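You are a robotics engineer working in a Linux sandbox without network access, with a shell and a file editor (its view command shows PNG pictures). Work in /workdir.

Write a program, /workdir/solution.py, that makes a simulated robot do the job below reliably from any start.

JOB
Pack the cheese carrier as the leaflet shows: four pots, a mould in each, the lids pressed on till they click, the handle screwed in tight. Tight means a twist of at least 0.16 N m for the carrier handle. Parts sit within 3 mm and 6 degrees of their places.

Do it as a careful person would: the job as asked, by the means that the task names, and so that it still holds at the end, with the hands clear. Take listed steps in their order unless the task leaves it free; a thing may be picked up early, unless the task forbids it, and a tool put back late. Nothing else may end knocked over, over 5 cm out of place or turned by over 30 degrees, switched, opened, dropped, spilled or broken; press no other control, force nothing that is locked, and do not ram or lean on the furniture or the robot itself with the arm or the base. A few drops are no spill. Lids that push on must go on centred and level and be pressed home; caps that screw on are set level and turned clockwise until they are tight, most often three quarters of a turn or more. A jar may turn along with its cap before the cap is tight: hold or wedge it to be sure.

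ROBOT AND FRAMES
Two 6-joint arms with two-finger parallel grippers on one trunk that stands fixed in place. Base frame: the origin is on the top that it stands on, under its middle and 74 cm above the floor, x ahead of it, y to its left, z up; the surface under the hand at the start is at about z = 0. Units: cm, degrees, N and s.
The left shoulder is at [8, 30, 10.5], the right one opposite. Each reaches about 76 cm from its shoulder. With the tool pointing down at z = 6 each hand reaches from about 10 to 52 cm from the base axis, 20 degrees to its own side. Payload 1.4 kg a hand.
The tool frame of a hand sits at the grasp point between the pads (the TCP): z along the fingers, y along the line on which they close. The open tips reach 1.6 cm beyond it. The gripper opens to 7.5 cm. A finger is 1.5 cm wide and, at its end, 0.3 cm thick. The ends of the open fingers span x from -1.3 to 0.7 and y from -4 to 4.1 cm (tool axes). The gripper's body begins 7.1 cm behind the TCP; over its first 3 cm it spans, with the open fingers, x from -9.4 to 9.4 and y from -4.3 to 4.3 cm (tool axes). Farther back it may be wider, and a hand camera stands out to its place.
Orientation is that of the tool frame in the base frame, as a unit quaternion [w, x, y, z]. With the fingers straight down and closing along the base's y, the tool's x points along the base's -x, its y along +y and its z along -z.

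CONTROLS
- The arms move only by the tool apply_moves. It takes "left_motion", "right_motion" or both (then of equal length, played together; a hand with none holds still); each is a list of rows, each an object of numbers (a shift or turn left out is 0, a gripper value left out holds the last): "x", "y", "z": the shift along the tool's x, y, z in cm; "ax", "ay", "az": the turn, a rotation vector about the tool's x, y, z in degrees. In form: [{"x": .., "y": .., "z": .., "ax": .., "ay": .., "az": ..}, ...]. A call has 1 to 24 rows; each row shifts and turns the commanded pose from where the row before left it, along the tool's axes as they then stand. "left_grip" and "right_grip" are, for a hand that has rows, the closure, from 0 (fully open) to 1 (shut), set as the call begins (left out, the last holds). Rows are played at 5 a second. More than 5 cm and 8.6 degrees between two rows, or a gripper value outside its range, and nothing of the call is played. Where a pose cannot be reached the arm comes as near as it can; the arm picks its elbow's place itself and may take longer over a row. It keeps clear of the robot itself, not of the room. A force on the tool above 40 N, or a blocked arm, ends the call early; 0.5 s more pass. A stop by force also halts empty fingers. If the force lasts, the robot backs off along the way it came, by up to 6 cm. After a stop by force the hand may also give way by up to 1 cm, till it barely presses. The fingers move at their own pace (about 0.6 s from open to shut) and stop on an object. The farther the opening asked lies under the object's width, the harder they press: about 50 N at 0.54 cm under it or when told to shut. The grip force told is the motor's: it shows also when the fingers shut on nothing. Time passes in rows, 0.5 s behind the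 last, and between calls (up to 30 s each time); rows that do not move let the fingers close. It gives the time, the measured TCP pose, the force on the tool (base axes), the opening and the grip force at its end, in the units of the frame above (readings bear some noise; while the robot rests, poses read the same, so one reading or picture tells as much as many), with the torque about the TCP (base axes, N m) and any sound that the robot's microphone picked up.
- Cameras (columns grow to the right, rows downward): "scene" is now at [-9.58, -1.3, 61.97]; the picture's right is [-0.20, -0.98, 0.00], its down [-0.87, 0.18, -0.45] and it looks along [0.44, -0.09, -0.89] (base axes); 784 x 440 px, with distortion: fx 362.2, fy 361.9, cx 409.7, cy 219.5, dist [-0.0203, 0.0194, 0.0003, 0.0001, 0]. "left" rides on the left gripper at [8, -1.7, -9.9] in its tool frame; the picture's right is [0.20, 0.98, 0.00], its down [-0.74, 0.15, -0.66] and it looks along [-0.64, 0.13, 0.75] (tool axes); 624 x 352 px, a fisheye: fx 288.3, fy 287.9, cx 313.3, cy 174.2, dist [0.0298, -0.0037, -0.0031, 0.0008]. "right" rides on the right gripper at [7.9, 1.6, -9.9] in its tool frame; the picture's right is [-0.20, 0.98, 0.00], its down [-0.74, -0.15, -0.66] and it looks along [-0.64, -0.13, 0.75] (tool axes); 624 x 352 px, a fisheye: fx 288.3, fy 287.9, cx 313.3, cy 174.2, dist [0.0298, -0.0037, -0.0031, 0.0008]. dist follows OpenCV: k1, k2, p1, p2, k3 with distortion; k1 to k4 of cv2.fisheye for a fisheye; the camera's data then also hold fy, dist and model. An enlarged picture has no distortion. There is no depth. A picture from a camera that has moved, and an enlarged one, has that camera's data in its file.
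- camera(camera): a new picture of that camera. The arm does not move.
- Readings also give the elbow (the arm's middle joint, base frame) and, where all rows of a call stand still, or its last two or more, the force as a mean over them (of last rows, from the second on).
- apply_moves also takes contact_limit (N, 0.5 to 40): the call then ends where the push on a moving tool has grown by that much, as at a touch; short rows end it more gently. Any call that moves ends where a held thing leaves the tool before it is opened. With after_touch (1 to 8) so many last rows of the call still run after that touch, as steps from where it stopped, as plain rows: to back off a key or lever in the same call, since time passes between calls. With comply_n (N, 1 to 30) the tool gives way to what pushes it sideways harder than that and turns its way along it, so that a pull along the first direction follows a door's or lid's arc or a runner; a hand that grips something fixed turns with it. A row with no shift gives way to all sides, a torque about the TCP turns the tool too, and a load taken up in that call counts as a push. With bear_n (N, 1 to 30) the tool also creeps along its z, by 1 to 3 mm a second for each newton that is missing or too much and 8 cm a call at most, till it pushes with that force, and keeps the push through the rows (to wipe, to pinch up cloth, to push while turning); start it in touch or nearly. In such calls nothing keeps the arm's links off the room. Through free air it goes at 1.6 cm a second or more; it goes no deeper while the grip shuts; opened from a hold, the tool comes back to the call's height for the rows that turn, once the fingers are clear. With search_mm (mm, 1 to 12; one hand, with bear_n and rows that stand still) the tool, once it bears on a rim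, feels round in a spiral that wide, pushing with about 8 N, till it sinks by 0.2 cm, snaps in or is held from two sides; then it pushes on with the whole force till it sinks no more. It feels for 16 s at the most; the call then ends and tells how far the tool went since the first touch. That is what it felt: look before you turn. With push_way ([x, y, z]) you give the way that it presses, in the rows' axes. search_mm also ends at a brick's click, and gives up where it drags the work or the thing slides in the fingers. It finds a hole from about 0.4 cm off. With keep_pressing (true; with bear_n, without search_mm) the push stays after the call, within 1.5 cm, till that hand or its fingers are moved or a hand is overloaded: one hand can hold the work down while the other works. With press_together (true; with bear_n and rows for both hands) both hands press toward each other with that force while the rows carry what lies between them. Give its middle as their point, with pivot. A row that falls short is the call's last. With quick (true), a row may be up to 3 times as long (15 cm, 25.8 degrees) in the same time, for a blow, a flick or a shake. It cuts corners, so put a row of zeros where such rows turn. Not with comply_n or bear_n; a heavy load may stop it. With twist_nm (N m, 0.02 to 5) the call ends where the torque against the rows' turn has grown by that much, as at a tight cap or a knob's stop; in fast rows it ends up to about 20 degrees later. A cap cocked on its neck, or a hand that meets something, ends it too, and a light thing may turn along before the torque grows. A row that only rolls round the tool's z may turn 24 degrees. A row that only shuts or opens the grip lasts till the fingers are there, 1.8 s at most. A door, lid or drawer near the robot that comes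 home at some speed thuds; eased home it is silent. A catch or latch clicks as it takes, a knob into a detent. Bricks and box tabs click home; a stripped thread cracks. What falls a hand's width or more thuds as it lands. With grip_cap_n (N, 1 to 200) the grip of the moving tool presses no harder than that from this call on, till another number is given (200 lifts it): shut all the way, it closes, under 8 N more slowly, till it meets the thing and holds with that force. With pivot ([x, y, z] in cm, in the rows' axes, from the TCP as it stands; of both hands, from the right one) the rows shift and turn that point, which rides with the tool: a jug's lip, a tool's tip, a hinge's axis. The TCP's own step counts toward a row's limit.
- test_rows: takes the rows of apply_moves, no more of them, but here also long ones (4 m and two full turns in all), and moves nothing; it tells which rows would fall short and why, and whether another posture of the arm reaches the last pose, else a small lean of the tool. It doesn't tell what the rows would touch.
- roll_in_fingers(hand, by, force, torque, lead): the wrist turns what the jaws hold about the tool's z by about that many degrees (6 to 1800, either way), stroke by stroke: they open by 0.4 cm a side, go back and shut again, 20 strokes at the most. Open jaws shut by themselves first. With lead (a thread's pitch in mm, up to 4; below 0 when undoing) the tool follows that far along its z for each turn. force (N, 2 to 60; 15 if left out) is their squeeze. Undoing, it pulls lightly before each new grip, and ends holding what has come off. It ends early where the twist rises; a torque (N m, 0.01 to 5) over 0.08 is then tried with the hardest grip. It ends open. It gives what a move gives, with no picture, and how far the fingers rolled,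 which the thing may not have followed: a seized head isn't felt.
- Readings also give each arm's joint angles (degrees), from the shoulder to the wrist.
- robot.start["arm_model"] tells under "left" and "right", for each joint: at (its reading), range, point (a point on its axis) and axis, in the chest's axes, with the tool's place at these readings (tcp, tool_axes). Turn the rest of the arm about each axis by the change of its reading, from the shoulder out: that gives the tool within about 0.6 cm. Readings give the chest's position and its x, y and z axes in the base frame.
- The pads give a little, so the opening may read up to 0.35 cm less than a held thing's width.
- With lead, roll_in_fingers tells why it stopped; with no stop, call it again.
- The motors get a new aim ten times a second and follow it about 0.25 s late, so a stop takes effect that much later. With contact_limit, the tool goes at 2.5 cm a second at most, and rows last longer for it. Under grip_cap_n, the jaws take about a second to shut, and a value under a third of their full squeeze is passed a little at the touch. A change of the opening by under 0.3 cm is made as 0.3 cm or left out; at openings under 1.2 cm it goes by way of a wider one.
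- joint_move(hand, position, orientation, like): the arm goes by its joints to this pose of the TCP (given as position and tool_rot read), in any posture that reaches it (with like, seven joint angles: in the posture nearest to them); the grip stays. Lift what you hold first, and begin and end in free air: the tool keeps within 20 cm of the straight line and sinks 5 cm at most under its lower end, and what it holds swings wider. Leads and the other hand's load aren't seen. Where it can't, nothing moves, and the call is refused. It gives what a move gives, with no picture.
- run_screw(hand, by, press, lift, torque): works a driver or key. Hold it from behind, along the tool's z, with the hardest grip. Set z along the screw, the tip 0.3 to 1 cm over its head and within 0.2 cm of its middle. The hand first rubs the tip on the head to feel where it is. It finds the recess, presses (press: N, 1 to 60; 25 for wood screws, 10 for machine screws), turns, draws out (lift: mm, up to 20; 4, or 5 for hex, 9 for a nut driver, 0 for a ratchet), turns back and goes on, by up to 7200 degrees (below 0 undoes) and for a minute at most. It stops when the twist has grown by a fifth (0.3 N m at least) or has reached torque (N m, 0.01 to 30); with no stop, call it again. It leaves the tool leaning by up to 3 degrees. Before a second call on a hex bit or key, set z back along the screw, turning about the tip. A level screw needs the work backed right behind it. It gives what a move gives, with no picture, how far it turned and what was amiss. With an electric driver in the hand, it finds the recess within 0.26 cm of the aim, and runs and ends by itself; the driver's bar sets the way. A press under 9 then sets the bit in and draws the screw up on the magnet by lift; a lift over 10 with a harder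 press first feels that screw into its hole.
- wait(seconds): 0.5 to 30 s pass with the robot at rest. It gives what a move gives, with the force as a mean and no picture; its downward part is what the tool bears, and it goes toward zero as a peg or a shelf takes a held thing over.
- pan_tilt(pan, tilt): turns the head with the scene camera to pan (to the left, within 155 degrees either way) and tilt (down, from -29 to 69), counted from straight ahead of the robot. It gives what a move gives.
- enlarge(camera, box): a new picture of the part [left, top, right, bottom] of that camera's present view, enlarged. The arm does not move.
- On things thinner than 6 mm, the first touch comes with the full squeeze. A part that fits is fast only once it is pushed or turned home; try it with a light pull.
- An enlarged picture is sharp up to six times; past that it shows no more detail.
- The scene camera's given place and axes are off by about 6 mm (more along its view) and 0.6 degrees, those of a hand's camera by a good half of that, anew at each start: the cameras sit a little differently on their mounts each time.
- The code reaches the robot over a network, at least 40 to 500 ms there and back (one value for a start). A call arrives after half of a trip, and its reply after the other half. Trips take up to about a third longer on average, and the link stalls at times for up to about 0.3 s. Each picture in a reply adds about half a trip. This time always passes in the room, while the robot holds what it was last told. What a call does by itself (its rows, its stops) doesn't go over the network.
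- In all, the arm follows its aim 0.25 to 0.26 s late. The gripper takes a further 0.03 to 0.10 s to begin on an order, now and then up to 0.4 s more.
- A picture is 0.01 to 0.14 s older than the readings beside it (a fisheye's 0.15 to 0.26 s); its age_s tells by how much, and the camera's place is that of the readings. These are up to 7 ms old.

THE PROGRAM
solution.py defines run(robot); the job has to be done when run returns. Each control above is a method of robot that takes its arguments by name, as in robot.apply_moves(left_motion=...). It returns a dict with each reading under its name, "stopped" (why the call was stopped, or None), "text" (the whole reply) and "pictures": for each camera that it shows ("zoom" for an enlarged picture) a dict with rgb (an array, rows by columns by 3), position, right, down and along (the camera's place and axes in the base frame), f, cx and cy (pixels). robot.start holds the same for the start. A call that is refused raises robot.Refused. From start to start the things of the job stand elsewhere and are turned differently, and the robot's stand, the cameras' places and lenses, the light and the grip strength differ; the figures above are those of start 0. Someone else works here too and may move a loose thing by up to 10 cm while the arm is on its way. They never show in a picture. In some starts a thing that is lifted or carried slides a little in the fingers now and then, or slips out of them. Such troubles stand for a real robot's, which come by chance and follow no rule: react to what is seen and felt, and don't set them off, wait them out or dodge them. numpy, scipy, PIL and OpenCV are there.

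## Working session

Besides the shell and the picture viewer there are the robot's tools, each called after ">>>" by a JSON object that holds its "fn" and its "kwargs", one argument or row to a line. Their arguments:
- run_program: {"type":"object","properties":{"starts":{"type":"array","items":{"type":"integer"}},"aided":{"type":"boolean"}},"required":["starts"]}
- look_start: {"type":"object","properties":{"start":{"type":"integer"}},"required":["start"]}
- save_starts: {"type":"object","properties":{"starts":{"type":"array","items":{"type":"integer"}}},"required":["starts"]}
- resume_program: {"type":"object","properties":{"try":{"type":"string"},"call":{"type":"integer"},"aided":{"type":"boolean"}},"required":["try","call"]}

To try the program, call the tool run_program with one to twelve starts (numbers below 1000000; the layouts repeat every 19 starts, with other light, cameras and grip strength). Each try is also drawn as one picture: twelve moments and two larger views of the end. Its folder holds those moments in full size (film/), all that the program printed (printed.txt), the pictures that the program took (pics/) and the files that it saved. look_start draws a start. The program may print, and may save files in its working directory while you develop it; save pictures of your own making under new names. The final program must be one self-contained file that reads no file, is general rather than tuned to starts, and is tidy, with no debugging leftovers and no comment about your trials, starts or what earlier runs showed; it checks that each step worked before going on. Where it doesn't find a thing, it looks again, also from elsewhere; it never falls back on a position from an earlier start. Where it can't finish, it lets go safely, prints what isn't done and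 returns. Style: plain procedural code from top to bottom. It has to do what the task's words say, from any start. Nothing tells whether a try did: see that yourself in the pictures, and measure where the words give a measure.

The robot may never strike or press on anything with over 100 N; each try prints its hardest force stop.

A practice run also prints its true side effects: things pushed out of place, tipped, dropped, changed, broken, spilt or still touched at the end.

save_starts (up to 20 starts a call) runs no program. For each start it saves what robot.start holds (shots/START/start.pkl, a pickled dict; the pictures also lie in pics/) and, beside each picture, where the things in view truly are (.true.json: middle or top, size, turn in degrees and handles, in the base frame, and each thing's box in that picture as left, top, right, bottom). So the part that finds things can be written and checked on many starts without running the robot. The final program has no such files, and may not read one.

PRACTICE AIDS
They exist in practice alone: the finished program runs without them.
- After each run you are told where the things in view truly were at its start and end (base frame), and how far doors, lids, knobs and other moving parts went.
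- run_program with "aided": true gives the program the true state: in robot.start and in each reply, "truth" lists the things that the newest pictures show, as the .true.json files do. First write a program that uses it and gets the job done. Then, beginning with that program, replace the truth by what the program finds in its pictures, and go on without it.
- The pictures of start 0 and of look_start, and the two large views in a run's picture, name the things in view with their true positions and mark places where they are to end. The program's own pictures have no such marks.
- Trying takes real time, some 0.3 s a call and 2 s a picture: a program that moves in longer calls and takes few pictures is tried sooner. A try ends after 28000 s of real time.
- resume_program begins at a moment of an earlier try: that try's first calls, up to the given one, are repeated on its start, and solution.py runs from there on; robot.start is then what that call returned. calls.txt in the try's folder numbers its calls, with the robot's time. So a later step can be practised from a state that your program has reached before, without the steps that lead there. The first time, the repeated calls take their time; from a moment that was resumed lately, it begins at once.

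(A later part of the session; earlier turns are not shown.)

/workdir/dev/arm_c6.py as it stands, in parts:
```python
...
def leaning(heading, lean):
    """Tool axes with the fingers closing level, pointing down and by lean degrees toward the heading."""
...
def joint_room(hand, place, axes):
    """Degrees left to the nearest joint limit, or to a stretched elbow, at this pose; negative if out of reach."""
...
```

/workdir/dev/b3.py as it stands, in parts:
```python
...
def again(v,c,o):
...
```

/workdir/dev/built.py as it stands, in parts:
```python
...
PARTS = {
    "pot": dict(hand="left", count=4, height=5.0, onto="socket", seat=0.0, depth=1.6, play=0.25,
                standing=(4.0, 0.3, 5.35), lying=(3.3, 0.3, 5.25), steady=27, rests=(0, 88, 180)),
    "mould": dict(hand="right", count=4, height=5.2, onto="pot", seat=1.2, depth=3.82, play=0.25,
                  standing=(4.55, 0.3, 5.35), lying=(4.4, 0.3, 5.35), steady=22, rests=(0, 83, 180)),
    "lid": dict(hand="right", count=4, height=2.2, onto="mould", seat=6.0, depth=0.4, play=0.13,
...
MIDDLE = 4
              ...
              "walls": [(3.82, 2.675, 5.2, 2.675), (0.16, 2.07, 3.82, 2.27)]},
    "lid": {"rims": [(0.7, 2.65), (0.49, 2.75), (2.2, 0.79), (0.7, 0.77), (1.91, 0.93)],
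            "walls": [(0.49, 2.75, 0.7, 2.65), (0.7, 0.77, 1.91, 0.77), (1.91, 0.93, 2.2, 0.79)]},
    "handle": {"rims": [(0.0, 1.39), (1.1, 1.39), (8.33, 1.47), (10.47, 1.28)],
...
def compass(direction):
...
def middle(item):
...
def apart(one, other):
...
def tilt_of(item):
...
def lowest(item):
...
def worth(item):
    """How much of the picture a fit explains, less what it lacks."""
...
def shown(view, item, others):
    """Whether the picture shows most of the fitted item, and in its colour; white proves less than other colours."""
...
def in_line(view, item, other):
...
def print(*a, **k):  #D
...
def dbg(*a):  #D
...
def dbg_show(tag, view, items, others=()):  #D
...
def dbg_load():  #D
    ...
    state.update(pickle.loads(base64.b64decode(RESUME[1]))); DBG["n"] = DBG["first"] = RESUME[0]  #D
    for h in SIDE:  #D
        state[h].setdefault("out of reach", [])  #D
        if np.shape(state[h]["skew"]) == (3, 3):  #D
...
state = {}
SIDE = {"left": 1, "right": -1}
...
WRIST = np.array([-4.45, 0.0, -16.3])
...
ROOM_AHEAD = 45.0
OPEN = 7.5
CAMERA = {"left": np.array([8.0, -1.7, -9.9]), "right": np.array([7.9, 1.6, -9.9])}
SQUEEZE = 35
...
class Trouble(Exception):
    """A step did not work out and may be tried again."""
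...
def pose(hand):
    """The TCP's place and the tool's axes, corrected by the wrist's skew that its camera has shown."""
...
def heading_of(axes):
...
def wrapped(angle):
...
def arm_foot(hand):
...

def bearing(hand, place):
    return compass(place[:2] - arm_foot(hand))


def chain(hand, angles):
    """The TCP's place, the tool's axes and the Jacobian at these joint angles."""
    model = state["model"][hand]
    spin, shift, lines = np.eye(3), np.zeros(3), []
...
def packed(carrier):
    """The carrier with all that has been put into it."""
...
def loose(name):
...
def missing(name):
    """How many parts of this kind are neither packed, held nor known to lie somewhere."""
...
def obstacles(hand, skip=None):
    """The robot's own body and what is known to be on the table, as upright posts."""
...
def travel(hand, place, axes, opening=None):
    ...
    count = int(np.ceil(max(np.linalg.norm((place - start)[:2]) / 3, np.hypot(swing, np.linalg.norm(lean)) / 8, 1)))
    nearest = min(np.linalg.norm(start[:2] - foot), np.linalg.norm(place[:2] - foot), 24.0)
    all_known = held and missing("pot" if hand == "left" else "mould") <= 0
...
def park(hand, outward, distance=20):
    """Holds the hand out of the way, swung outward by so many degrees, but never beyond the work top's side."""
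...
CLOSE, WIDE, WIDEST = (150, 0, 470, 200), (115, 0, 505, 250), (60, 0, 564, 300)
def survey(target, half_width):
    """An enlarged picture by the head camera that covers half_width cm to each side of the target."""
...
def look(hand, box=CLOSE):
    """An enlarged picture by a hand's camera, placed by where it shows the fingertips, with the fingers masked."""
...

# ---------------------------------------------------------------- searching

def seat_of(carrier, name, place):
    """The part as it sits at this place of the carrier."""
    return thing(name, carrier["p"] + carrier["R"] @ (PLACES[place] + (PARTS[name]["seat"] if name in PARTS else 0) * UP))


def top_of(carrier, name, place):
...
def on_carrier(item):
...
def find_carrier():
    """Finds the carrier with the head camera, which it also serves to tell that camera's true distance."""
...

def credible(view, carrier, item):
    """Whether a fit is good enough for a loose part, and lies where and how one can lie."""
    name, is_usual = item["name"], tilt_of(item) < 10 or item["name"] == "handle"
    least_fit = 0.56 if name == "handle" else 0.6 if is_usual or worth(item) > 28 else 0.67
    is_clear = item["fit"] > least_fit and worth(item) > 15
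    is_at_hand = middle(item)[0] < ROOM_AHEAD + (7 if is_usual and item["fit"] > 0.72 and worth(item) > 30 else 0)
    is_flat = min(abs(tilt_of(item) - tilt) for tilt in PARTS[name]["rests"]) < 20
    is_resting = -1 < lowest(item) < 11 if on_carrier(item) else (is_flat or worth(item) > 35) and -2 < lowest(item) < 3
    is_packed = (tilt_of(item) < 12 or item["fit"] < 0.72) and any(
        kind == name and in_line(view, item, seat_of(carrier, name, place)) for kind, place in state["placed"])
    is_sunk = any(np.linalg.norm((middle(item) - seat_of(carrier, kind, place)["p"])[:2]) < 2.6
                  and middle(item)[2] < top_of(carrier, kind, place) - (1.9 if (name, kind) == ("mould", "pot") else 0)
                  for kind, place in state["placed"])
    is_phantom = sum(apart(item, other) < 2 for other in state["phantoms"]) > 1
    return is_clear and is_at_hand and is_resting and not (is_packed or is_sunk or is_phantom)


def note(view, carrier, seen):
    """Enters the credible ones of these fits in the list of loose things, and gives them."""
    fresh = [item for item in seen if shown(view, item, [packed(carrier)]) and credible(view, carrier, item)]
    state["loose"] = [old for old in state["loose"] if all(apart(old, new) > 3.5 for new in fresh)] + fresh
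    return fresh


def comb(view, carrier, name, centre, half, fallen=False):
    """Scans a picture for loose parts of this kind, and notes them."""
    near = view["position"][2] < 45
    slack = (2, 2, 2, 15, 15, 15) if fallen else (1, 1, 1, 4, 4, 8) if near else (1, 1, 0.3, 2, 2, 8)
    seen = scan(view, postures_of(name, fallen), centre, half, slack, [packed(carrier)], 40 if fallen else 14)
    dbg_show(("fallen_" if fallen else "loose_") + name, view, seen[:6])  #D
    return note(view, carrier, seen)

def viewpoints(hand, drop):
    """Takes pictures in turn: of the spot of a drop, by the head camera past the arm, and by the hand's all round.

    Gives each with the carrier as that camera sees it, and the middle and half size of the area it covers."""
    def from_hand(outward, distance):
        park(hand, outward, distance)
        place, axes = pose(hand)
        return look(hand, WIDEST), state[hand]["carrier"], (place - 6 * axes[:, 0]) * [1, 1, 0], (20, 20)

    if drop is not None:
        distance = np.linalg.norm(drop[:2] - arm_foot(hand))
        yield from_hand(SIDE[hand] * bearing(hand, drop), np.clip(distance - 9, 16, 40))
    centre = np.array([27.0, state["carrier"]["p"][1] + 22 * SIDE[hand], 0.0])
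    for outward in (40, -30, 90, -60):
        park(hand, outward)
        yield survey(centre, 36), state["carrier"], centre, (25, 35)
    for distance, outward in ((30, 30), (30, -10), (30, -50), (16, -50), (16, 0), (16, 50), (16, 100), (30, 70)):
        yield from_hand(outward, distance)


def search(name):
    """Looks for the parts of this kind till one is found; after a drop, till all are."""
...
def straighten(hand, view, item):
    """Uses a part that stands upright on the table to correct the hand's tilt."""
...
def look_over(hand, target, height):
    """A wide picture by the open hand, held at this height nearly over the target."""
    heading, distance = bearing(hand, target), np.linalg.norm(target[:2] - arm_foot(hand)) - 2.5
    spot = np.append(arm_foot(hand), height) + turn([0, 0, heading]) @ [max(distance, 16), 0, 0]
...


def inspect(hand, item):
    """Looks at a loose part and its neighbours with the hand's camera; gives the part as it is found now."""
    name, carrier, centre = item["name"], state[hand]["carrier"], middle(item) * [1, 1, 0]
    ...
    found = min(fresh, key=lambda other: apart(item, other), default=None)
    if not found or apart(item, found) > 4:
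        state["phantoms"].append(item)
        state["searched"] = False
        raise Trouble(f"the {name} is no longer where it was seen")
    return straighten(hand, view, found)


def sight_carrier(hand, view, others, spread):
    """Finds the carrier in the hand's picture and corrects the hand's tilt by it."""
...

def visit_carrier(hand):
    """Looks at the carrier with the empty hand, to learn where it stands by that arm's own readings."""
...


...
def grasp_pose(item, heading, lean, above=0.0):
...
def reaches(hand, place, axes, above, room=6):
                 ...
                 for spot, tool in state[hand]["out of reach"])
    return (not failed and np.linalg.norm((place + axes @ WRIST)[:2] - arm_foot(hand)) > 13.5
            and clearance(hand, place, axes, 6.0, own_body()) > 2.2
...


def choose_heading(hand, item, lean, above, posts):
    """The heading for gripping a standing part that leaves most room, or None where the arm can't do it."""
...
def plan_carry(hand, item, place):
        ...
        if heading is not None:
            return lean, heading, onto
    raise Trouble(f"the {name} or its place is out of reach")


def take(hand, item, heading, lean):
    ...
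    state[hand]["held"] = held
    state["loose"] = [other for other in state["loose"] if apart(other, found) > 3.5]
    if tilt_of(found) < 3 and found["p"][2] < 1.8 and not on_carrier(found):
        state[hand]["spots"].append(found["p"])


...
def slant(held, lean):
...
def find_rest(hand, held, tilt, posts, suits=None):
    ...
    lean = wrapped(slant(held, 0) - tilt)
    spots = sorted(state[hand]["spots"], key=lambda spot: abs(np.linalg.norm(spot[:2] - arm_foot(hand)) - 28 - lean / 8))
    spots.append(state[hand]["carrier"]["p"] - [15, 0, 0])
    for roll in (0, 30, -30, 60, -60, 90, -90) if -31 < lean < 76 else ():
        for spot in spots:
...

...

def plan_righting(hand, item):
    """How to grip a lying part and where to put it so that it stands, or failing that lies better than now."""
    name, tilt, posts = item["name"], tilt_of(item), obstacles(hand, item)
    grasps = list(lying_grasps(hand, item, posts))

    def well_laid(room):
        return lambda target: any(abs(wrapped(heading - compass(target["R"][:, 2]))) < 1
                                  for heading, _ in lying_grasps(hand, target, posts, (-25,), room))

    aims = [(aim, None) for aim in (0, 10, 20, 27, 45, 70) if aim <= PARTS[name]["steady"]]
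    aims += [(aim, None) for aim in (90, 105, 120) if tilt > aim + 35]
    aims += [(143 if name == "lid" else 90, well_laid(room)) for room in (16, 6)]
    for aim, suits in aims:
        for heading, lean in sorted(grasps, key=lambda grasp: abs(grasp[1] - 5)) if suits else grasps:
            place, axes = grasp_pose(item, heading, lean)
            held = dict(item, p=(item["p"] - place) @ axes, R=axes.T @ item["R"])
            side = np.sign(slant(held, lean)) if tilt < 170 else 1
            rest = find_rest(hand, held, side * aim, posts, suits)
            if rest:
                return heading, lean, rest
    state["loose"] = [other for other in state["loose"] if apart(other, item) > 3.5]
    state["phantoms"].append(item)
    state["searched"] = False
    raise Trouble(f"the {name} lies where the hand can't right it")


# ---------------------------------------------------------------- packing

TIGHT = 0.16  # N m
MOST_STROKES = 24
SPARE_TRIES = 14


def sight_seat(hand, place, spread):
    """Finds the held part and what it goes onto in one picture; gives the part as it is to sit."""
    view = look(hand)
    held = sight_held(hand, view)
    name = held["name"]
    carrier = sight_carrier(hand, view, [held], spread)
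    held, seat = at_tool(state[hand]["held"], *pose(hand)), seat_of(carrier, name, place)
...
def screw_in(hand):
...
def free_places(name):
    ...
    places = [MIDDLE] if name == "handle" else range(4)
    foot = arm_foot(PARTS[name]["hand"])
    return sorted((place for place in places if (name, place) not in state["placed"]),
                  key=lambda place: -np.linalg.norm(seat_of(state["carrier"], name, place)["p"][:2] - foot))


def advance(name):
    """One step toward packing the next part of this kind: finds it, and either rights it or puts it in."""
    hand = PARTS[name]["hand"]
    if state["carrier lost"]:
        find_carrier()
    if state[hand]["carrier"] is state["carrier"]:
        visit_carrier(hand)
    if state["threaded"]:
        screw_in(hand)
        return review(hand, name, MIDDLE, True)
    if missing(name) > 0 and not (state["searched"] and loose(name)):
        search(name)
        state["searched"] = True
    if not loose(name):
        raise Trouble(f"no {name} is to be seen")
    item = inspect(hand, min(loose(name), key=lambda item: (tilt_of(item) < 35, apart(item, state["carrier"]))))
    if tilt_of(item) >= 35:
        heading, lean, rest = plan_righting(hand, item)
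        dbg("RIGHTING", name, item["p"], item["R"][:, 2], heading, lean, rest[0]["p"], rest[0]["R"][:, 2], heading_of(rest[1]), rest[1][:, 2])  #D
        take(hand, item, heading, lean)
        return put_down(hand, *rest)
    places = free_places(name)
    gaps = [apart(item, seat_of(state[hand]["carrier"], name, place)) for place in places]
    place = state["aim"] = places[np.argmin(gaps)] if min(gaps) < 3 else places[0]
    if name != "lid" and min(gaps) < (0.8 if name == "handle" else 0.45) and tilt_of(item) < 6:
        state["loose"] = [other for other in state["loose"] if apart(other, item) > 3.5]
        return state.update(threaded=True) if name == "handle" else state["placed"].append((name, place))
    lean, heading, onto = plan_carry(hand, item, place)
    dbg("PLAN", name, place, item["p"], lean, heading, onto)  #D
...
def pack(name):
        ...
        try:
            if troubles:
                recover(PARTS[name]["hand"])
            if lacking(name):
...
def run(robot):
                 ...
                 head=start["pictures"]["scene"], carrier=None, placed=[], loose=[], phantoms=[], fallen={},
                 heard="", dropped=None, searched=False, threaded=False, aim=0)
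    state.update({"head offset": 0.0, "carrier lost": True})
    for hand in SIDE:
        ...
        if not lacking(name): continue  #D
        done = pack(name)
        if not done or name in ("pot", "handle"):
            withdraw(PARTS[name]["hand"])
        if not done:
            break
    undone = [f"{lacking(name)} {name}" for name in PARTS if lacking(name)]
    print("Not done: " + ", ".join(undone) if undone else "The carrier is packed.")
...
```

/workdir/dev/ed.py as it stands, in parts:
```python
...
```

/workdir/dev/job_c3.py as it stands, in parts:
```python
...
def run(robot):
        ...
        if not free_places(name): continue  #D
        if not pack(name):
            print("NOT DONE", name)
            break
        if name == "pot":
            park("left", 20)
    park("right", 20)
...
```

```bash
cd /workdir/dev; cat > e3.py <<'E'
from ed import *
sub('core.py','''    "lid": {"rims": [(0.7, 2.65), (0.49, 2.75), (2.2, 0.79), (0.7, 0.77), (1.91, 0.93)],
            "walls": [(0.49, 2.75, 0.7, 2.65), (0.7, 0.77, 1.91, 0.77), (1.91, 0.93, 2.2, 0.79)]},''',
'''    "lid": {"rims": [(0.7, 2.65), (0.49, 2.75), (2.2, 0.79), (0.7, 0.77), (1.91, 0.93), (0.0, 2.18)],
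            "walls": [(0.0, 2.18, 0.49, 2.25), (0.49, 2.75, 0.7, 2.65), (0.7, 0.77, 1.91, 0.77),
                      (1.91, 0.93, 2.2, 0.79)]},''')
sub('arm.py','''OPEN = 7.5
''','''REACH = 55.0
OPEN = 7.5
''')
sub('arm.py','''def bearing(hand, place):
    return compass(place[:2] - arm_foot(hand))
''','''def bearing(hand, place):
    return compass(place[:2] - arm_foot(hand))


def range_of(hand, place):
    return np.linalg.norm(place[:2] - arm_foot(hand))
''')
sub('arm.py','np.linalg.norm(start[:2] - foot), np.linalg.norm(place[:2] - foot), 24.0','range_of(hand, start), range_of(hand, place), 24.0')
sub('job.py','np.linalg.norm((place + axes @ WRIST)[:2] - arm_foot(hand)) > 13.5','range_of(hand, place + axes @ WRIST) > 13.5')
sub('job.py','np.linalg.norm(target[:2] - arm_foot(hand)) - 2.5','range_of(hand, target) - 2.5')
fn('job.py','credible','''
def credible(view, carrier, item):
    """Whether a fit is good enough for a loose part, and lies where and how one can lie."""
    name, is_usual = item["name"], tilt_of(item) < 10 or item["name"] == "handle"
    least_fit = 0.56 if name == "handle" else 0.6 if is_usual or worth(item) > 28 else 0.67
    is_clear = item["fit"] > least_fit and worth(item) > (43 if name == "mould" and not is_usual else 15)
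    is_at_hand = middle(item)[0] < ROOM_AHEAD + (7 if is_usual and item["fit"] > 0.72 and worth(item) > 30 else 0)
    is_flat = min(abs(tilt_of(item) - tilt) for tilt in PARTS[name]["rests"]) < 20 or worth(item) > 35
    is_resting = -1 < lowest(item) < 11 if on_carrier(item) else is_flat and -2 < lowest(item) < 3
    is_packed = (tilt_of(item) < 12 or worth(item) < 35) and any(
        kind == name and in_line(view, item, seat_of(carrier, name, place)) for kind, place in state["placed"])
    is_sunk = any(np.linalg.norm((middle(item) - seat_of(carrier, kind, place)["p"])[:2]) < 2.6
                  and middle(item)[2] < top_of(carrier, kind, place) - 1.9 * ((name, kind) == ("mould", "pot"))
                  for kind, place in state["placed"])
    is_phantom = sum(apart(item, other) < 2 for other in state["phantoms"]) > 1
    return is_clear and is_at_hand and is_resting and not (is_packed or is_sunk or is_phantom)


def forget(item):
    """Takes the part off the list of loose things."""
    state["loose"] = [other for other in state["loose"] if apart(other, item) > 3.5]


def doubt(item):
    """Forgets a fit that has not held, so that the part is looked for again."""
    forget(item)
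    state["phantoms"].append(item)
    state["searched"] = False
''')
fn('job.py','note','''
def note(view, carrier, seen):
    """Enters the credible ones of these fits in the list of loose things, unless the picture gave better ones there."""
    noted = view.setdefault("noted", [])
    fresh = [item for item in seen if shown(view, item, [packed(carrier)]) and credible(view, carrier, item)
             and not any(other["name"] == item["name"] and in_line(view, item, other) and worth(other) > worth(item)
                         for other in noted)]
    for item in fresh:
        forget(item)
    state["loose"] += fresh
    noted += fresh
    return fresh
''')
fn('job.py','viewpoints','''
def viewpoints(hand, drop):
    """Takes pictures in turn: of the spot of a drop, by the head camera past the arm, and by the hand's all round.

    Gives each with the carrier as that camera sees it, and the middle and half size of the area it covers."""
    def from_hand(outward, distance):
        engage(hand)
        park(hand, outward, distance)
        place, axes = pose(hand)
        return look(hand, WIDEST), state[hand]["carrier"], (place - 6 * axes[:, 0]) * [1, 1, 0], (20, 20)

    if drop is not None:
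        yield from_hand(SIDE[hand] * bearing(hand, drop), np.clip(range_of(hand, drop) - 9, 16, 40))
    for outward, beside in ((40, 22), (-30, 22), (40, -15), (90, 22), (-60, 22)):
        centre = np.array([27.0, state["carrier"]["p"][1] + beside * SIDE[hand], 0.0])
        engage(hand)
        park(hand, outward)
        yield survey(centre, 36), state["carrier"], centre, (25, 35)
    for distance, outward in ((30, 30), (30, -10), (30, -50), (16, -50), (16, 0), (16, 50), (16, 100), (30, 70)):
        yield from_hand(outward, distance)
''')
fn('job.py','search','''
def hand_for(item):
    """The part's own hand, or the other one where only that may get at it."""
    own = PARTS[item["name"]]["hand"]
    other = next(hand for hand in SIDE if hand != own)
    beyond = item.get("awkward") or range_of(own, middle(item)) > REACH
    return other if beyond and range_of(other, middle(item)) < REACH else own


def search(name):
    """Gives a loose part of this kind that a close look confirms. After a drop it first accounts for all of them."""
    hand, drop = PARTS[name]["hand"], state["fallen"].get(name)
    pictures = viewpoints(hand, drop)
    for _ in range(MOST_LOOKS):
        enough = missing(name) <= 0 or (state["searched"] and loose(name))
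        picture = None if enough else next(pictures, None)
        if picture:
            view, carrier, centre, half = picture
            for kind in PARTS:
                if PARTS[kind]["hand"] == hand and missing(kind) > 0:
                    comb(view, carrier, kind, centre, half)
            if drop is not None and missing(name) > 0:
                comb(view, carrier, name, centre, half, fallen=True)
            state["searched"] = drop is None
        elif loose(name):
            state["searched"] = True
            item = min(loose(name), key=lambda item: (tilt_of(item) < 35, apart(item, state["carrier"])))
            found = inspect(engage(hand_for(item)), item)
            if found:
                return found
        else:
            break
    state["fallen"].setdefault(name, state["carrier"]["p"])
    raise Trouble(f"no {name} is to be seen")
''')
sub('job.py','gives the part as it is found now."""','gives the part if it is still there."""')
sub('job.py','''    if not found or apart(item, found) > 4:
        state["phantoms"].append(item)
        state["searched"] = False
        raise Trouble(f"the {name} is no longer where it was seen")
    return straighten(hand, view, found)
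''','''    if found and apart(item, found) <= 4:
        return straighten(hand, view, found)
    dbg("GONE", name, middle(item), tilt_of(item))  #D
    state["phantoms"].append(item)
    state["searched"] = False
    return None
''')
fn('job.py','visit_carrier','''
def engage(hand):
    """Makes this the hand at work. A new one first looks where the carrier stands by that arm's own readings."""
    if state["at work"] not in (hand, None):
        withdraw(state["at work"])
    state["at work"] = hand
    if state[hand]["carrier"] is state["carrier"]:
        top = max([top_of(state["carrier"], name, place) for name, place in state["placed"]], default=4.0)
        view = look_over(hand, state["carrier"]["p"], top + 7)
        for spread in (3.5, 0.6):
            sight_carrier(hand, view, [], spread)
        dbg_show("visit", view, [state[hand]["carrier"]])  #D
    return hand
''')
sub('job.py','''            return lean, heading, onto
    raise Trouble(f"the {name} or its place is out of reach")
''','''            return lean, heading, onto
    return None
''')
sub('job.py','''    state["loose"] = [other for other in state["loose"] if apart(other, found) > 3.5]
    if tilt_of(found) < 3 and found["p"][2] < 1.8 and not on_carrier(found):''','''    forget(found)
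    if tilt_of(found) < 3 and found["p"][2] < 1.8 and not on_carrier(found):''')
sub('job.py','''    spots = sorted(state[hand]["spots"], key=lambda spot: abs(np.linalg.norm(spot[:2] - arm_foot(hand)) - 28 - lean / 8))
    spots.append(state[hand]["carrier"]["p"] - [15, 0, 0])
''','''    spots = state[hand]["spots"] if hand == PARTS[held["name"]]["hand"] else []
    spots = sorted(spots, key=lambda spot: abs(range_of(hand, spot) - 28 - lean / 8))
    spots += [state[hand]["carrier"]["p"] * [1, 0, 1] + [-15, beside, 0] for beside in (0, -7, 7)]
''')
fn('job.py','plan_righting','''
def plan_righting(hand, item):
    """How to grip a part and where to put it so that it stands within its hand's reach, or at least lies better."""
    name, tilt, posts = item["name"], tilt_of(item), obstacles(hand, item)
    if tilt < 35:
        grasps = [(choose_heading(hand, item, lean, 5.0, posts), lean) for lean in (15, 5, 25, 35)]
        grasps = [grasp for grasp in grasps if grasp[0] is not None]
    else:
        grasps = list(lying_grasps(hand, item, posts))

    def well_laid(room):
        return lambda target: any(abs(wrapped(heading - compass(target["R"][:, 2]))) < 1
                                  for heading, _ in lying_grasps(PARTS[name]["hand"], target, posts, (-25,), room))

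    aims = [(aim, None) for aim in (0, 10, 20, 27, 45, 70) if aim <= PARTS[name]["steady"]]
    aims += [(aim, None) for aim in (90, 105, 120) if tilt > aim + 35]
    aims += [(143 if name == "lid" else 90, well_laid(room)) for room in (16, 6) if tilt >= 35]
    aims += [(90, None)] if tilt >= 35 and hand != PARTS[name]["hand"] else []
    for aim, suits in aims:
        for heading, lean in sorted(grasps, key=lambda grasp: abs(grasp[1] - 5)) if aim >= tilt - 35 else grasps:
            place, axes = grasp_pose(item, heading, lean)
            held = dict(item, p=(item["p"] - place) @ axes, R=axes.T @ item["R"])
            side = np.sign(slant(held, lean)) if tilt < 170 else 1
            rest = find_rest(hand, held, side * aim, posts, suits)
            if rest:
                return heading, lean, rest
    return None


def hand_on(hand, item):
    """Leaves a part that this hand can't deal with to the other one; failing that, to a new search."""
    awkward = dict(item, awkward=True)
    if hand_for(awkward) == hand:
        doubt(item)
    else:
        forget(item)
        state["loose"].append(awkward)
    raise Trouble(f"the {hand} hand can't get at the {item['name']}")
''')
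sub('job.py','''    foot = arm_foot(PARTS[name]["hand"])
    return sorted((place for place in places if (name, place) not in state["placed"]),
                  key=lambda place: -np.linalg.norm(seat_of(state["carrier"], name, place)["p"][:2] - foot))''','''    return sorted((place for place in places if (name, place) not in state["placed"]),
                  key=lambda place: -range_of(PARTS[name]["hand"], seat_of(state["carrier"], name, place)["p"]))''')
fn('job.py','advance','''
def advance(name):
    """One step toward packing the next part of this kind: finds it, and either rights it or puts it in."""
    if state["carrier lost"]:
        find_carrier()
    if state["threaded"]:
        hand = engage(PARTS[name]["hand"])
        screw_in(hand)
        return review(hand, name, MIDDLE, True)
    item, hand = search(name), state["at work"]
    if tilt_of(item) >= 35 or hand != PARTS[name]["hand"]:
        heading, lean, rest = plan_righting(hand, item) or hand_on(hand, item)
        dbg("RIGHTING", name, hand, item["p"], item["R"][:, 2], heading, lean, rest[0]["p"], rest[0]["R"][:, 2], heading_of(rest[1]), rest[1][:, 2])  #D
        take(hand, item, heading, lean)
        return put_down(hand, *rest)
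    places = free_places(name)
    gaps = [apart(item, seat_of(state[hand]["carrier"], name, place)) for place in places]
    place = state["aim"] = places[np.argmin(gaps)] if min(gaps) < 3 else places[0]
    if name != "lid" and min(gaps) < (0.8 if name == "handle" else 0.45) and tilt_of(item) < 6:
        forget(item)
        return state.update(threaded=True) if name == "handle" else state["placed"].append((name, place))
    lean, heading, onto = plan_carry(hand, item, place) or hand_on(hand, item)
    dbg("PLAN", name, place, item["p"], lean, heading, onto)  #D
    take(hand, item, heading, lean)
    insert(hand, place, onto, lean)
    if name != "handle" and not review(hand, name, place, name == "lid"):
        raise Trouble(f"the {name} does not sit right")
''')
sub('job.py','''            if troubles:
                recover(PARTS[name]["hand"])''','''            if troubles and state["at work"]:
                recover(state["at work"])''')
sub('job.py','''searched=False, threaded=False, aim=0)
    state.update({"head offset": 0.0, "carrier lost": True})''','''searched=False, threaded=False, aim=0)
    state.update({"head offset": 0.0, "carrier lost": True, "at work": None})''')
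sub('job.py','''        done = pack(name)
        if not done or name in ("pot", "handle"):
            withdraw(PARTS[name]["hand"])
        if not done:
            break
''','''        if not pack(name):
            break
    if state["at work"]:
        withdraw(state["at work"])
''')
sub('job.py','''# ---------------------------------------------------------------- searching

''','''# ---------------------------------------------------------------- searching

MOST_LOOKS = 30


''')
sub('dbg.py','''    for h in SIDE:  #D
        state[h].setdefault''','''    if not state.get("at work"): state["at work"] = "right" if len(state["placed"]) > 3 else "left"  #D
    for h in SIDE:  #D
        state[h].setdefault''')
E
python e3.py; python build.py test; python lint.py built.py | head -30; cat t5.py t13.py
```

```text
unused local a in dbg_alarm
unused local view in dbg_truth
unused globals {'run'}
long lines [48, 502, 843, 1187, 1235, 1386, 1393]
from t2 import *
for n in range(19):
    T=init(n); c=S.state['carrier']['p']
    S.state['placed']=[(k,p) for k in('pot','mould','lid') for p in range(4)]
    S.state['right']['spots']=[np.array([*t['centre'][:2],.6]) for t in T if t['name'] in('cheese mould','cheese lid')]
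    h=[t for t in T if 'handle' in t['name']]
    if not h: print(n,'no handle in truth'); continue
    h=h[0]; print(n,c[:2],h['centre'],h['yaw'],h['tilt'],h['foot_top_z'],len(S.state['right']['spots']),end=' :: ')
    for hd0 in (h['yaw'],h['yaw']+180):
        it=S.resting('handle',h['tilt'],hd0,np.array([*h['centre'][:2],h['foot_top_z'][0]])); out=[]
        for k in range(3):
            try:
                hd,l,(tg,ax)=S.plan_righting('right',it); out.append('l%d r%d>%d'%(l,S.wrapped(hd-S.bearing('right',it['p'])),S.tilt_of(tg))); it=tg
                if S.tilt_of(tg)<30: out.append(str(np.round(S.plan_carry('right',tg,4))[0])); break
            except S.Trouble as e: out.append(str(e)); break
        print(out,end=' ')
    print()
from t2 import *
for n in range(19):
    T=init(n); out=[]; t0=time.time()
    for h in S.SIDE: S.state[h]['carrier']=dict(S.state['carrier'],p=S.state['carrier']['p']+[0,0,.5])
    its={k:[S.thing(k,[*t['centre'][:2],1.0]) for t in T if t['name']=='cheese '+k] for k in('pot','mould','lid')}
    S.state['loose']=sum(its.values(),[])
    for k in its:
        h=S.PARTS[k]['hand']; o=[]
        for it in sorted(its[k],key=lambda i:S.apart(i,S.state['carrier'])):
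            pl=S.free_places(k)[0]
            try: o.append(S.plan_carry(h,it,pl)[0])
            except S.Trouble as e: o.append('X')
            S.state['placed'].append((k,pl)); S.state['loose']=[x for x in S.state['loose'] if x is not it]
        out.append(o)
    print(n,out,round(time.time()-t0,1))
```

```bash
cd /workdir/dev; python - <<'E'
from ed import *
sub('t5.py',"hd,l,(tg,ax)=S.plan_righting('right',it);","hd,l,(tg,ax)=S.plan_righting('right',it) or S.hand_on('right',it);")
sub('t5.py',"print(n,c[:2],h['centre'],h['yaw'],h['tilt'],h['foot_top_z'],len(S.state['right']['spots']),end=' :: ')","print(n,end=' :: ')")
sub('t13.py',"S.plan_carry(h,it,pl)[0]","(S.plan_carry(h,it,pl) or 'X')[0]")
E
cat > t16.py <<'E'
from t2 import *
init(8); print(S.state['carrier']['p'])
for d in (52,55,57.5,60,62):
    print(d,[next((l for l in range(0,60,5) if S.joint_room('left',np.array([8+d*.7,30-d*.714,z]),S.leaning(-45.6,l))>8),None) for z in (7.5,12,16)])
S.state['placed']=[(k,p) for k in('pot','mould','lid') for p in range(4)]
st=pickle.load(open('../runs/017_start236/'+sorted([f for f in __import__('os').listdir('../runs/017_start236') if f.startswith('state_4')])[0],'rb'))
car=st['right']['carrier']; print(car['p'],S.compass(car['R'][:,0]))
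for h in S.SIDE: S.state[h]['carrier']=car
S.state['carrier']=car; S.state['right']['spots']=st['right']['spots']
_,items,_=loadv('../runs/017_start236/v323_fallen_handle.pkl',S); it=items[0]; print(S.middle(it),it['R'][:,2],S.hand_for(it))
for h in S.SIDE:
    t=time.time(); p=S.plan_righting(h,it); print(h,p and (round(p[0]),p[1],S.middle(p[2][0]),S.tilt_of(p[2][0])),round(time.time()-t))
for name in ('pot','mould','lid'):
  S.state['placed']=[(k,p) for k in list(S.PARTS)[:list(S.PARTS).index(name)] for p in range(4)]
  o='left' if name!='pot' else 'right'; own=S.PARTS[name]['hand']
  for tilt,hd in ((0,0),(S.PARTS[name]['rests'][1],0),(S.PARTS[name]['rests'][1],70),(S.PARTS[name]['rests'][1],200)):
    it=S.resting(name,tilt,hd,np.array([27,32*S.SIDE[o],0.])); t=time.time(); p=S.plan_righting(o,it)
    print(name,tilt,hd,S.hand_for(it),p and (round(p[0]),p[1],S.middle(p[2][0]),round(S.tilt_of(p[2][0]))),round(time.time()-t))
E
python t16.py; python t5.py | cut -c1-110; python t13.py | cut -c1-100
```

```text
BEGAN 07:57:13
[32.3  4.   0. ]
52 [30, 35, 40]
55 [35, 40, 45]
57.5 [40, 45, 50]
60 [45, 50, 55]
62 [50, 55, None]
[32.11  3.97  0.  ] -0.957423646630348
[32.52 10.75  2.77] [-0.06  0.99 -0.14] right
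left (93, -25, array([17.11,  0.  ,  5.25]), np.float64(0.0)) 0
right None 0
pot 0 0 right (-5, 5, array([17.11,  0.  ,  2.5 ]), 0) 0
pot 88 0 right (0, -25, array([17.11,  0.  ,  2.74]), 10) 0
pot 88 70 right (70, -25, array([17.11,  0.  ,  2.74]), 10) 0
pot 88 200 right (20, 0, array([17.11,  7.  ,  2.67]), 90) 1
mould 0 0 left (5, 5, array([17.11,  0.  ,  2.6 ]), 0) 0
mould 83 0 left (0, -25, array([17.11,  0.  ,  2.6 ]), 0) 0
mould 83 70 left (70, -25, array([17.11,  0.  ,  2.6 ]), 0) 0
mould 83 200 left (20, 0, array([17.11, -7.  ,  2.67]), 90) 1
lid 0 0 left (5, 5, array([17.11,  0.  ,  1.1 ]), 0) 0
lid 143 0 left (0, -25, array([17.11,  0.  ,  2.79]), 70) 0
lid 143 70 left (70, -25, array([17.11,  0.  ,  2.79]), 70) 0
lid 143 200 left (20, 30, array([17.11,  7.  ,  2.75]), 90) 0
BEGAN 07:57:16
0 :: ['l-25 r102>0', '15.0'] ['l-25 r-102>0', '15.0'] 
1 :: ['l-25 r9>89', 'l-25 r-129>0', '20.0'] ['l-25 r17>0', '20.0'] 
2 :: ['l-25 r-3>0', '15.0'] ['l-10 r-2>89', 'l-25 r-128>0', '15.0'] 
3 :: ['l-25 r116>0', '15.0'] ['l-25 r-96>0', '15.0'] 
4 :: ['l-25 r-51>0', '15.0'] ['l0 r-30>89', 'l-25 r-127>0', '15.0'] 
5 :: ['l-25 r137>0', '15.0'] ['l-25 r-69>0', '15.0'] 
6 :: ['l-25 r2>0', '15.0'] ['l-10 r1>89', 'l-25 r-128>0', '15.0'] 
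7 :: ['l-25 r-125>0', '15.0'] ['l-25 r84>0', '15.0'] 
8 :: ['l-20 r12>89', 'l-25 r-129>0', '15.0'] ['l-25 r23>0', '15.0'] 
9 :: ['l-25 r-87>0', '15.0'] ['l-25 r125>0', '15.0'] 
10 :: ['l-25 r-112>0', '20.0'] ['l-25 r100>0', '20.0'] 
11 :: ['l-25 r-32>0', '15.0'] ['l-10 r-17>89', 'l-25 r-128>0', '15.0'] 
12 :: ['l-25 r-111>0', '15.0'] ['l-25 r110>0', '15.0'] 
13 :: ["the right hand can't get at the handle"] ['l-25 r-27>0', '15.0'] 
14 :: ["the right hand can't get at the handle"] ['l-25 r56>0', '15.0'] 
15 :: ['l-30 r-42>89', 'l-25 r-129>0', '15.0'] ['l-25 r-81>0', '15.0'] 
16 :: ['l-25 r23>0', '15.0'] ['l-15 r13>89', 'l-25 r-129>0', '15.0'] 
17 :: ['l-25 r-80>0', '15.0'] ['l-25 r128>0', '15.0'] 
18 :: ['l-25 r-41>0', '15.0'] ['l0 r-24>89', 'l-25 r-128>0', '15.0'] 
BEGAN 07:57:23
0 [[25, 15, 15, 15], [15, 15, 15, 15], [15, 15, 15, 15]] 0.3
1 [[15, 15, 15, 15], [30, 20, 15, 15], [30, 20, 15, 15]] 0.8
2 [[40, 35, 30, 15], [15, 15, 15, 15], [15, 15, 15, 15]] 1.5
3 [[15, 15, 15, 15], [25, 20, 15, 15], [25, 15, 15, 15]] 0.5
4 [[40, 35, 25, 15], [15, 15, 15, 15], [15, 15, 15, 15]] 1.4
5 [[15, 15, 15, 15], [15, 15, 15, 15], [15, 15, 15, 15]] 0.1
6 [[15, 15, 15, 15], [30, 20, 15, 15], [25, 15, 15, 15]] 0.6
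7 [[15, 15, 15, 15], [25, 15, 15, 15], [25, 15, 15, 15]] 0.4
8 [[15, 15, 15, 15], [25, 15, 15, 15], [25, 15, 15, 15]] 0.4
9 [[15, 15, 15, 15], [25, 15, 15, 15], [25, 15, 15, 15]] 0.4
10 [[15, 15, 15, 15], [30, 20, 15, 15], [30, 20, 15, 15]] 0.8
11 [[25, 15, 15, 15], [15, 15, 15, 15], [15, 15, 15, 15]] 0.3
12 [[25, 15, 15, 15], [15, 15, 15, 15], [15, 15, 15, 15]] 0.3
13 [[15, 15, 15, 15], [25, 15, 15, 15], [25, 15, 15, 15]] 0.4
14 [[15, 15, 15, 15], [30, 20, 15, 15], [25, 15, 15, 15]] 0.6
15 [[15, 15, 15, 15], [25, 15, 15, 15], [25, 15, 15, 15]] 0.4
16 [[15, 15, 15, 15], [25, 15, 15, 15], [25, 15, 15, 15]] 0.4
17 [[15, 15, 15, 15], [25, 15, 15, 15], [25, 15, 15, 15]] 0.4
18 [[40, 35, 25, 15], [15, 15, 15, 15], [15, 15, 15, 15]] 1.4
```

```bash
cd /workdir/dev; sed -i 's/^REACH = 55.0/REACH = 60.0/' arm.py; python build.py test; cat > t17.py <<'E'
from t2 import *
import glob
init(8); out={}
for tag in ('seat','sight','check'):
  for f in sorted(glob.glob(f'../runs/017_*/v*_{tag}.pkl')):
    d=pickle.load(open(f,'rb'))
    if d['items'][0]['name']!='lid': continue
    v,items,_=loadv(f,S); it=items[0]; oth=[] if tag!='check' else [items[1]]
    S.SHAPES['lid']['rims'][-1]=(0.0,2.18); a=S.refine(v,it,oth,(1,1,1,6,6,6))
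    keep=S.SHAPES['lid']; S.SHAPES['lid']={'rims':keep['rims'][:-1],'walls':keep['walls'][1:]}; b=S.refine(v,it,oth,(1,1,1,6,6,6)); S.SHAPES['lid']=keep
    out.setdefault(tag,[]).append([np.linalg.norm(a['p']-b['p']),a['fit']-b['fit'],a['count']-b['count'],b['fit']])
for k,o in out.items(): o=np.array(o); print(k,len(o),o.mean(0),o.min(0),o.max(0))
# fallen lids again
for f in ['229/v240','229/v289','229/v340','229/v423','229/v331']:
    f='../runs/017_start'+f+'_fallen_lid.pkl'; d=pickle.load(open(f,'rb')); v,items,_=loadv(f,S); S.state.update(placed=d['placed'],loose=[],carrier=d['carrier']); S.dbg_show=lambda *a:0
    c=S.middle(items[0])*[1,1,0]; S.comb(v,d['carrier'],'lid',c,(10,10)); S.comb(v,d['carrier'],'lid',c,(10,10),True)
    print(f[17:25],[(S.middle(i).round(1).tolist(),round(S.tilt_of(i)),round(i['fit'],2),i['count']) for i in S.state['loose']],[(t['centre'],t['tilt']) for t in d['truth'] if 'lid' in t['name'] and t['centre'][2]<6])
E
python t17.py
```

```text
BEGAN 07:57:59
seat 48 [ 0.   -0.    0.71  0.83] [ 0.   -0.03  0.    0.76] [ 0.05  0.   10.    0.92]
sight 37 [ 0.02 -0.01  7.19  0.89] [ 0.   -0.23  0.    0.62] [ 0.38  0.06 47.    1.  ]
check 24 [0.   0.   0.   0.87] [0.   0.   0.   0.72] [0.   0.   0.   0.95]
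229/v240 [([32.2, -15.5, 1.3], 178, 0.87, 110), ([31.9, -28.0, 2.0], 0, 0.73, 140)] [([31.4, -15.1, 1.7], 180), ([31.3, -27.7, 1.7], 0), ([31.3, -36.1, 1.7], 0)]
229/v289 [([32.0, -28.1, 1.9], 0, 0.8, 132), ([32.2, -36.2, 2.0], 1, 0.74, 106), ([29.7, -22.7, 1.7], 180, 0.95, 109)] [([29.5, -22.4, 1.7], 180), ([31.9, -27.9, 1.7], 0), ([32.0, -36.3, 1.7], 0)]
229/v340 [([32.5, -27.2, 2.9], 1, 0.84, 133), ([33.5, -35.9, 1.9], 1, 0.8, 135)] [([43.5, -36.4, 1.7], 180), ([32.3, -28.0, 1.7], 0), ([32.6, -36.4, 1.7], 0)]
229/v423 [([33.1, -28.4, 2.0], 4, 0.8, 139), ([33.5, -36.5, 2.1], 0, 0.8, 133)] [([30.9, -19.3, 3.4], 90), ([32.8, -28.2, 1.7], 0), ([33.2, -36.6, 1.7], 0)]
229/v331 [([32.9, -28.3, 2.0], 0, 0.74, 141)] [([43.5, -36.4, 1.7], 180), ([32.3, -28.0, 1.7], 0), ([32.6, -36.4, 1.7], 0)]
```

```bash
cd /workdir/dev; cat > t18.py <<'E'
from t2 import *
import glob
init(8); ims=[]
for f in sorted(glob.glob(f'../runs/017_*/v*_sight.pkl')):
    d=pickle.load(open(f,'rb'))
    if d['items'][0]['name']!='lid': continue
    v,items,_=loadv(f,S); it=items[0]
    a=S.refine(v,it,[],(1,1,1,6,6,6))
    if a['fit']<it['fit']-0.05 or S.apart(a,it)>0.1: print(f[8:],round(S.tilt_of(it)),round(it['fit'],2),round(a['fit'],2),a['count'],a['p']-it['p']); ims.append(cv2.resize(show(S,v,[a],1),(480,480)))
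f='../runs/017_start229/v340_fallen_lid.pkl'; d=pickle.load(open(f,'rb')); v,items,_=loadv(f,S); S.state.update(placed=d['placed'],loose=[],carrier=d['carrier'])
S.dbg_show=lambda t,v,its:(print([(S.middle(i).round(1).tolist(),round(S.tilt_of(i)),round(i['fit'],2),i['count']) for i in its]),ims.append(cv2.resize(show(S,v,its,1),(850,480))))
S.comb(v,d['carrier'],'lid',np.array([27,-30,0.]),(25,35),True)
cv2.imwrite('/tmp/s.jpg',np.hstack(ims[-3:]))
E
python t18.py
```

```text
BEGAN 07:58:43
017_start229/v247_sight.pkl 178 1.0 0.92 104 [ 0.03 -0.01 -0.06]
017_start229/v271_sight.pkl 130 0.62 0.69 106 [-0.06 -0.02  0.1 ]
017_start229/v291_sight.pkl 136 0.74 0.49 105 [-0.1   0.04  0.31]
017_start229/v307_sight.pkl 179 1.0 0.89 105 [ 0.04 -0.   -0.  ]
017_start229/v344_sight.pkl 179 0.99 0.9 105 [ 0.01 -0.04 -0.05]
[([32.8, -27.4, 2.5], 0, 0.83, 133), ([45.5, -36.5, 0.8], 179, 0.9, 115), ([33.2, -35.7, 2.3], 0, 0.8, 135), ([50.2, -11.7, 0.9], 152, 0.68, 118), ([50.3, -5.0, 0.9], 140, 0.66, 118)]
```

View /tmp/s.jpg

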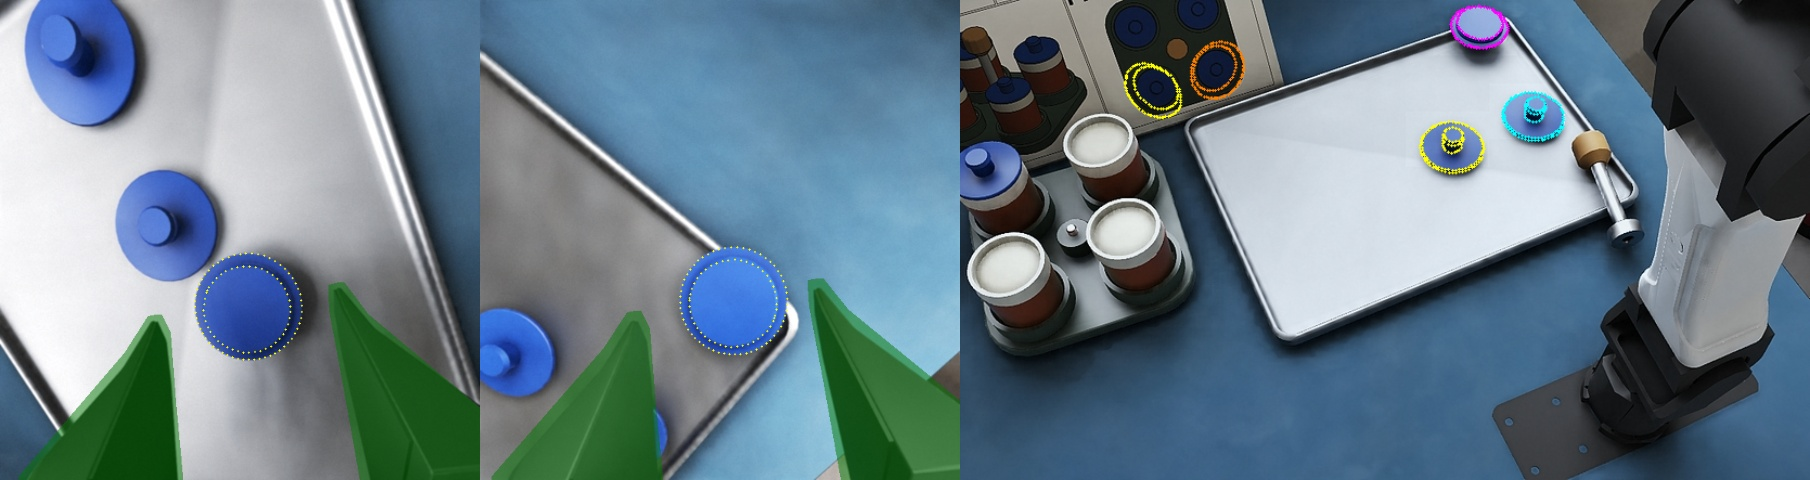

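```bash
cd /workdir/dev; python - <<'E'
from ed import *
sub('job.py','''    is_at_hand = middle(item)[0] < ROOM_AHEAD + (7 if is_usual and item["fit"] > 0.72 and worth(item) > 30 else 0)
''','''    is_at_hand = middle(item)[0] < ROOM_AHEAD + 7 * (item["fit"] > 0.72 and worth(item) > (30 if is_usual else 48))
''')
E
DROPS='{"random":1}' python build.py 7000
```

```text
(no output)
```

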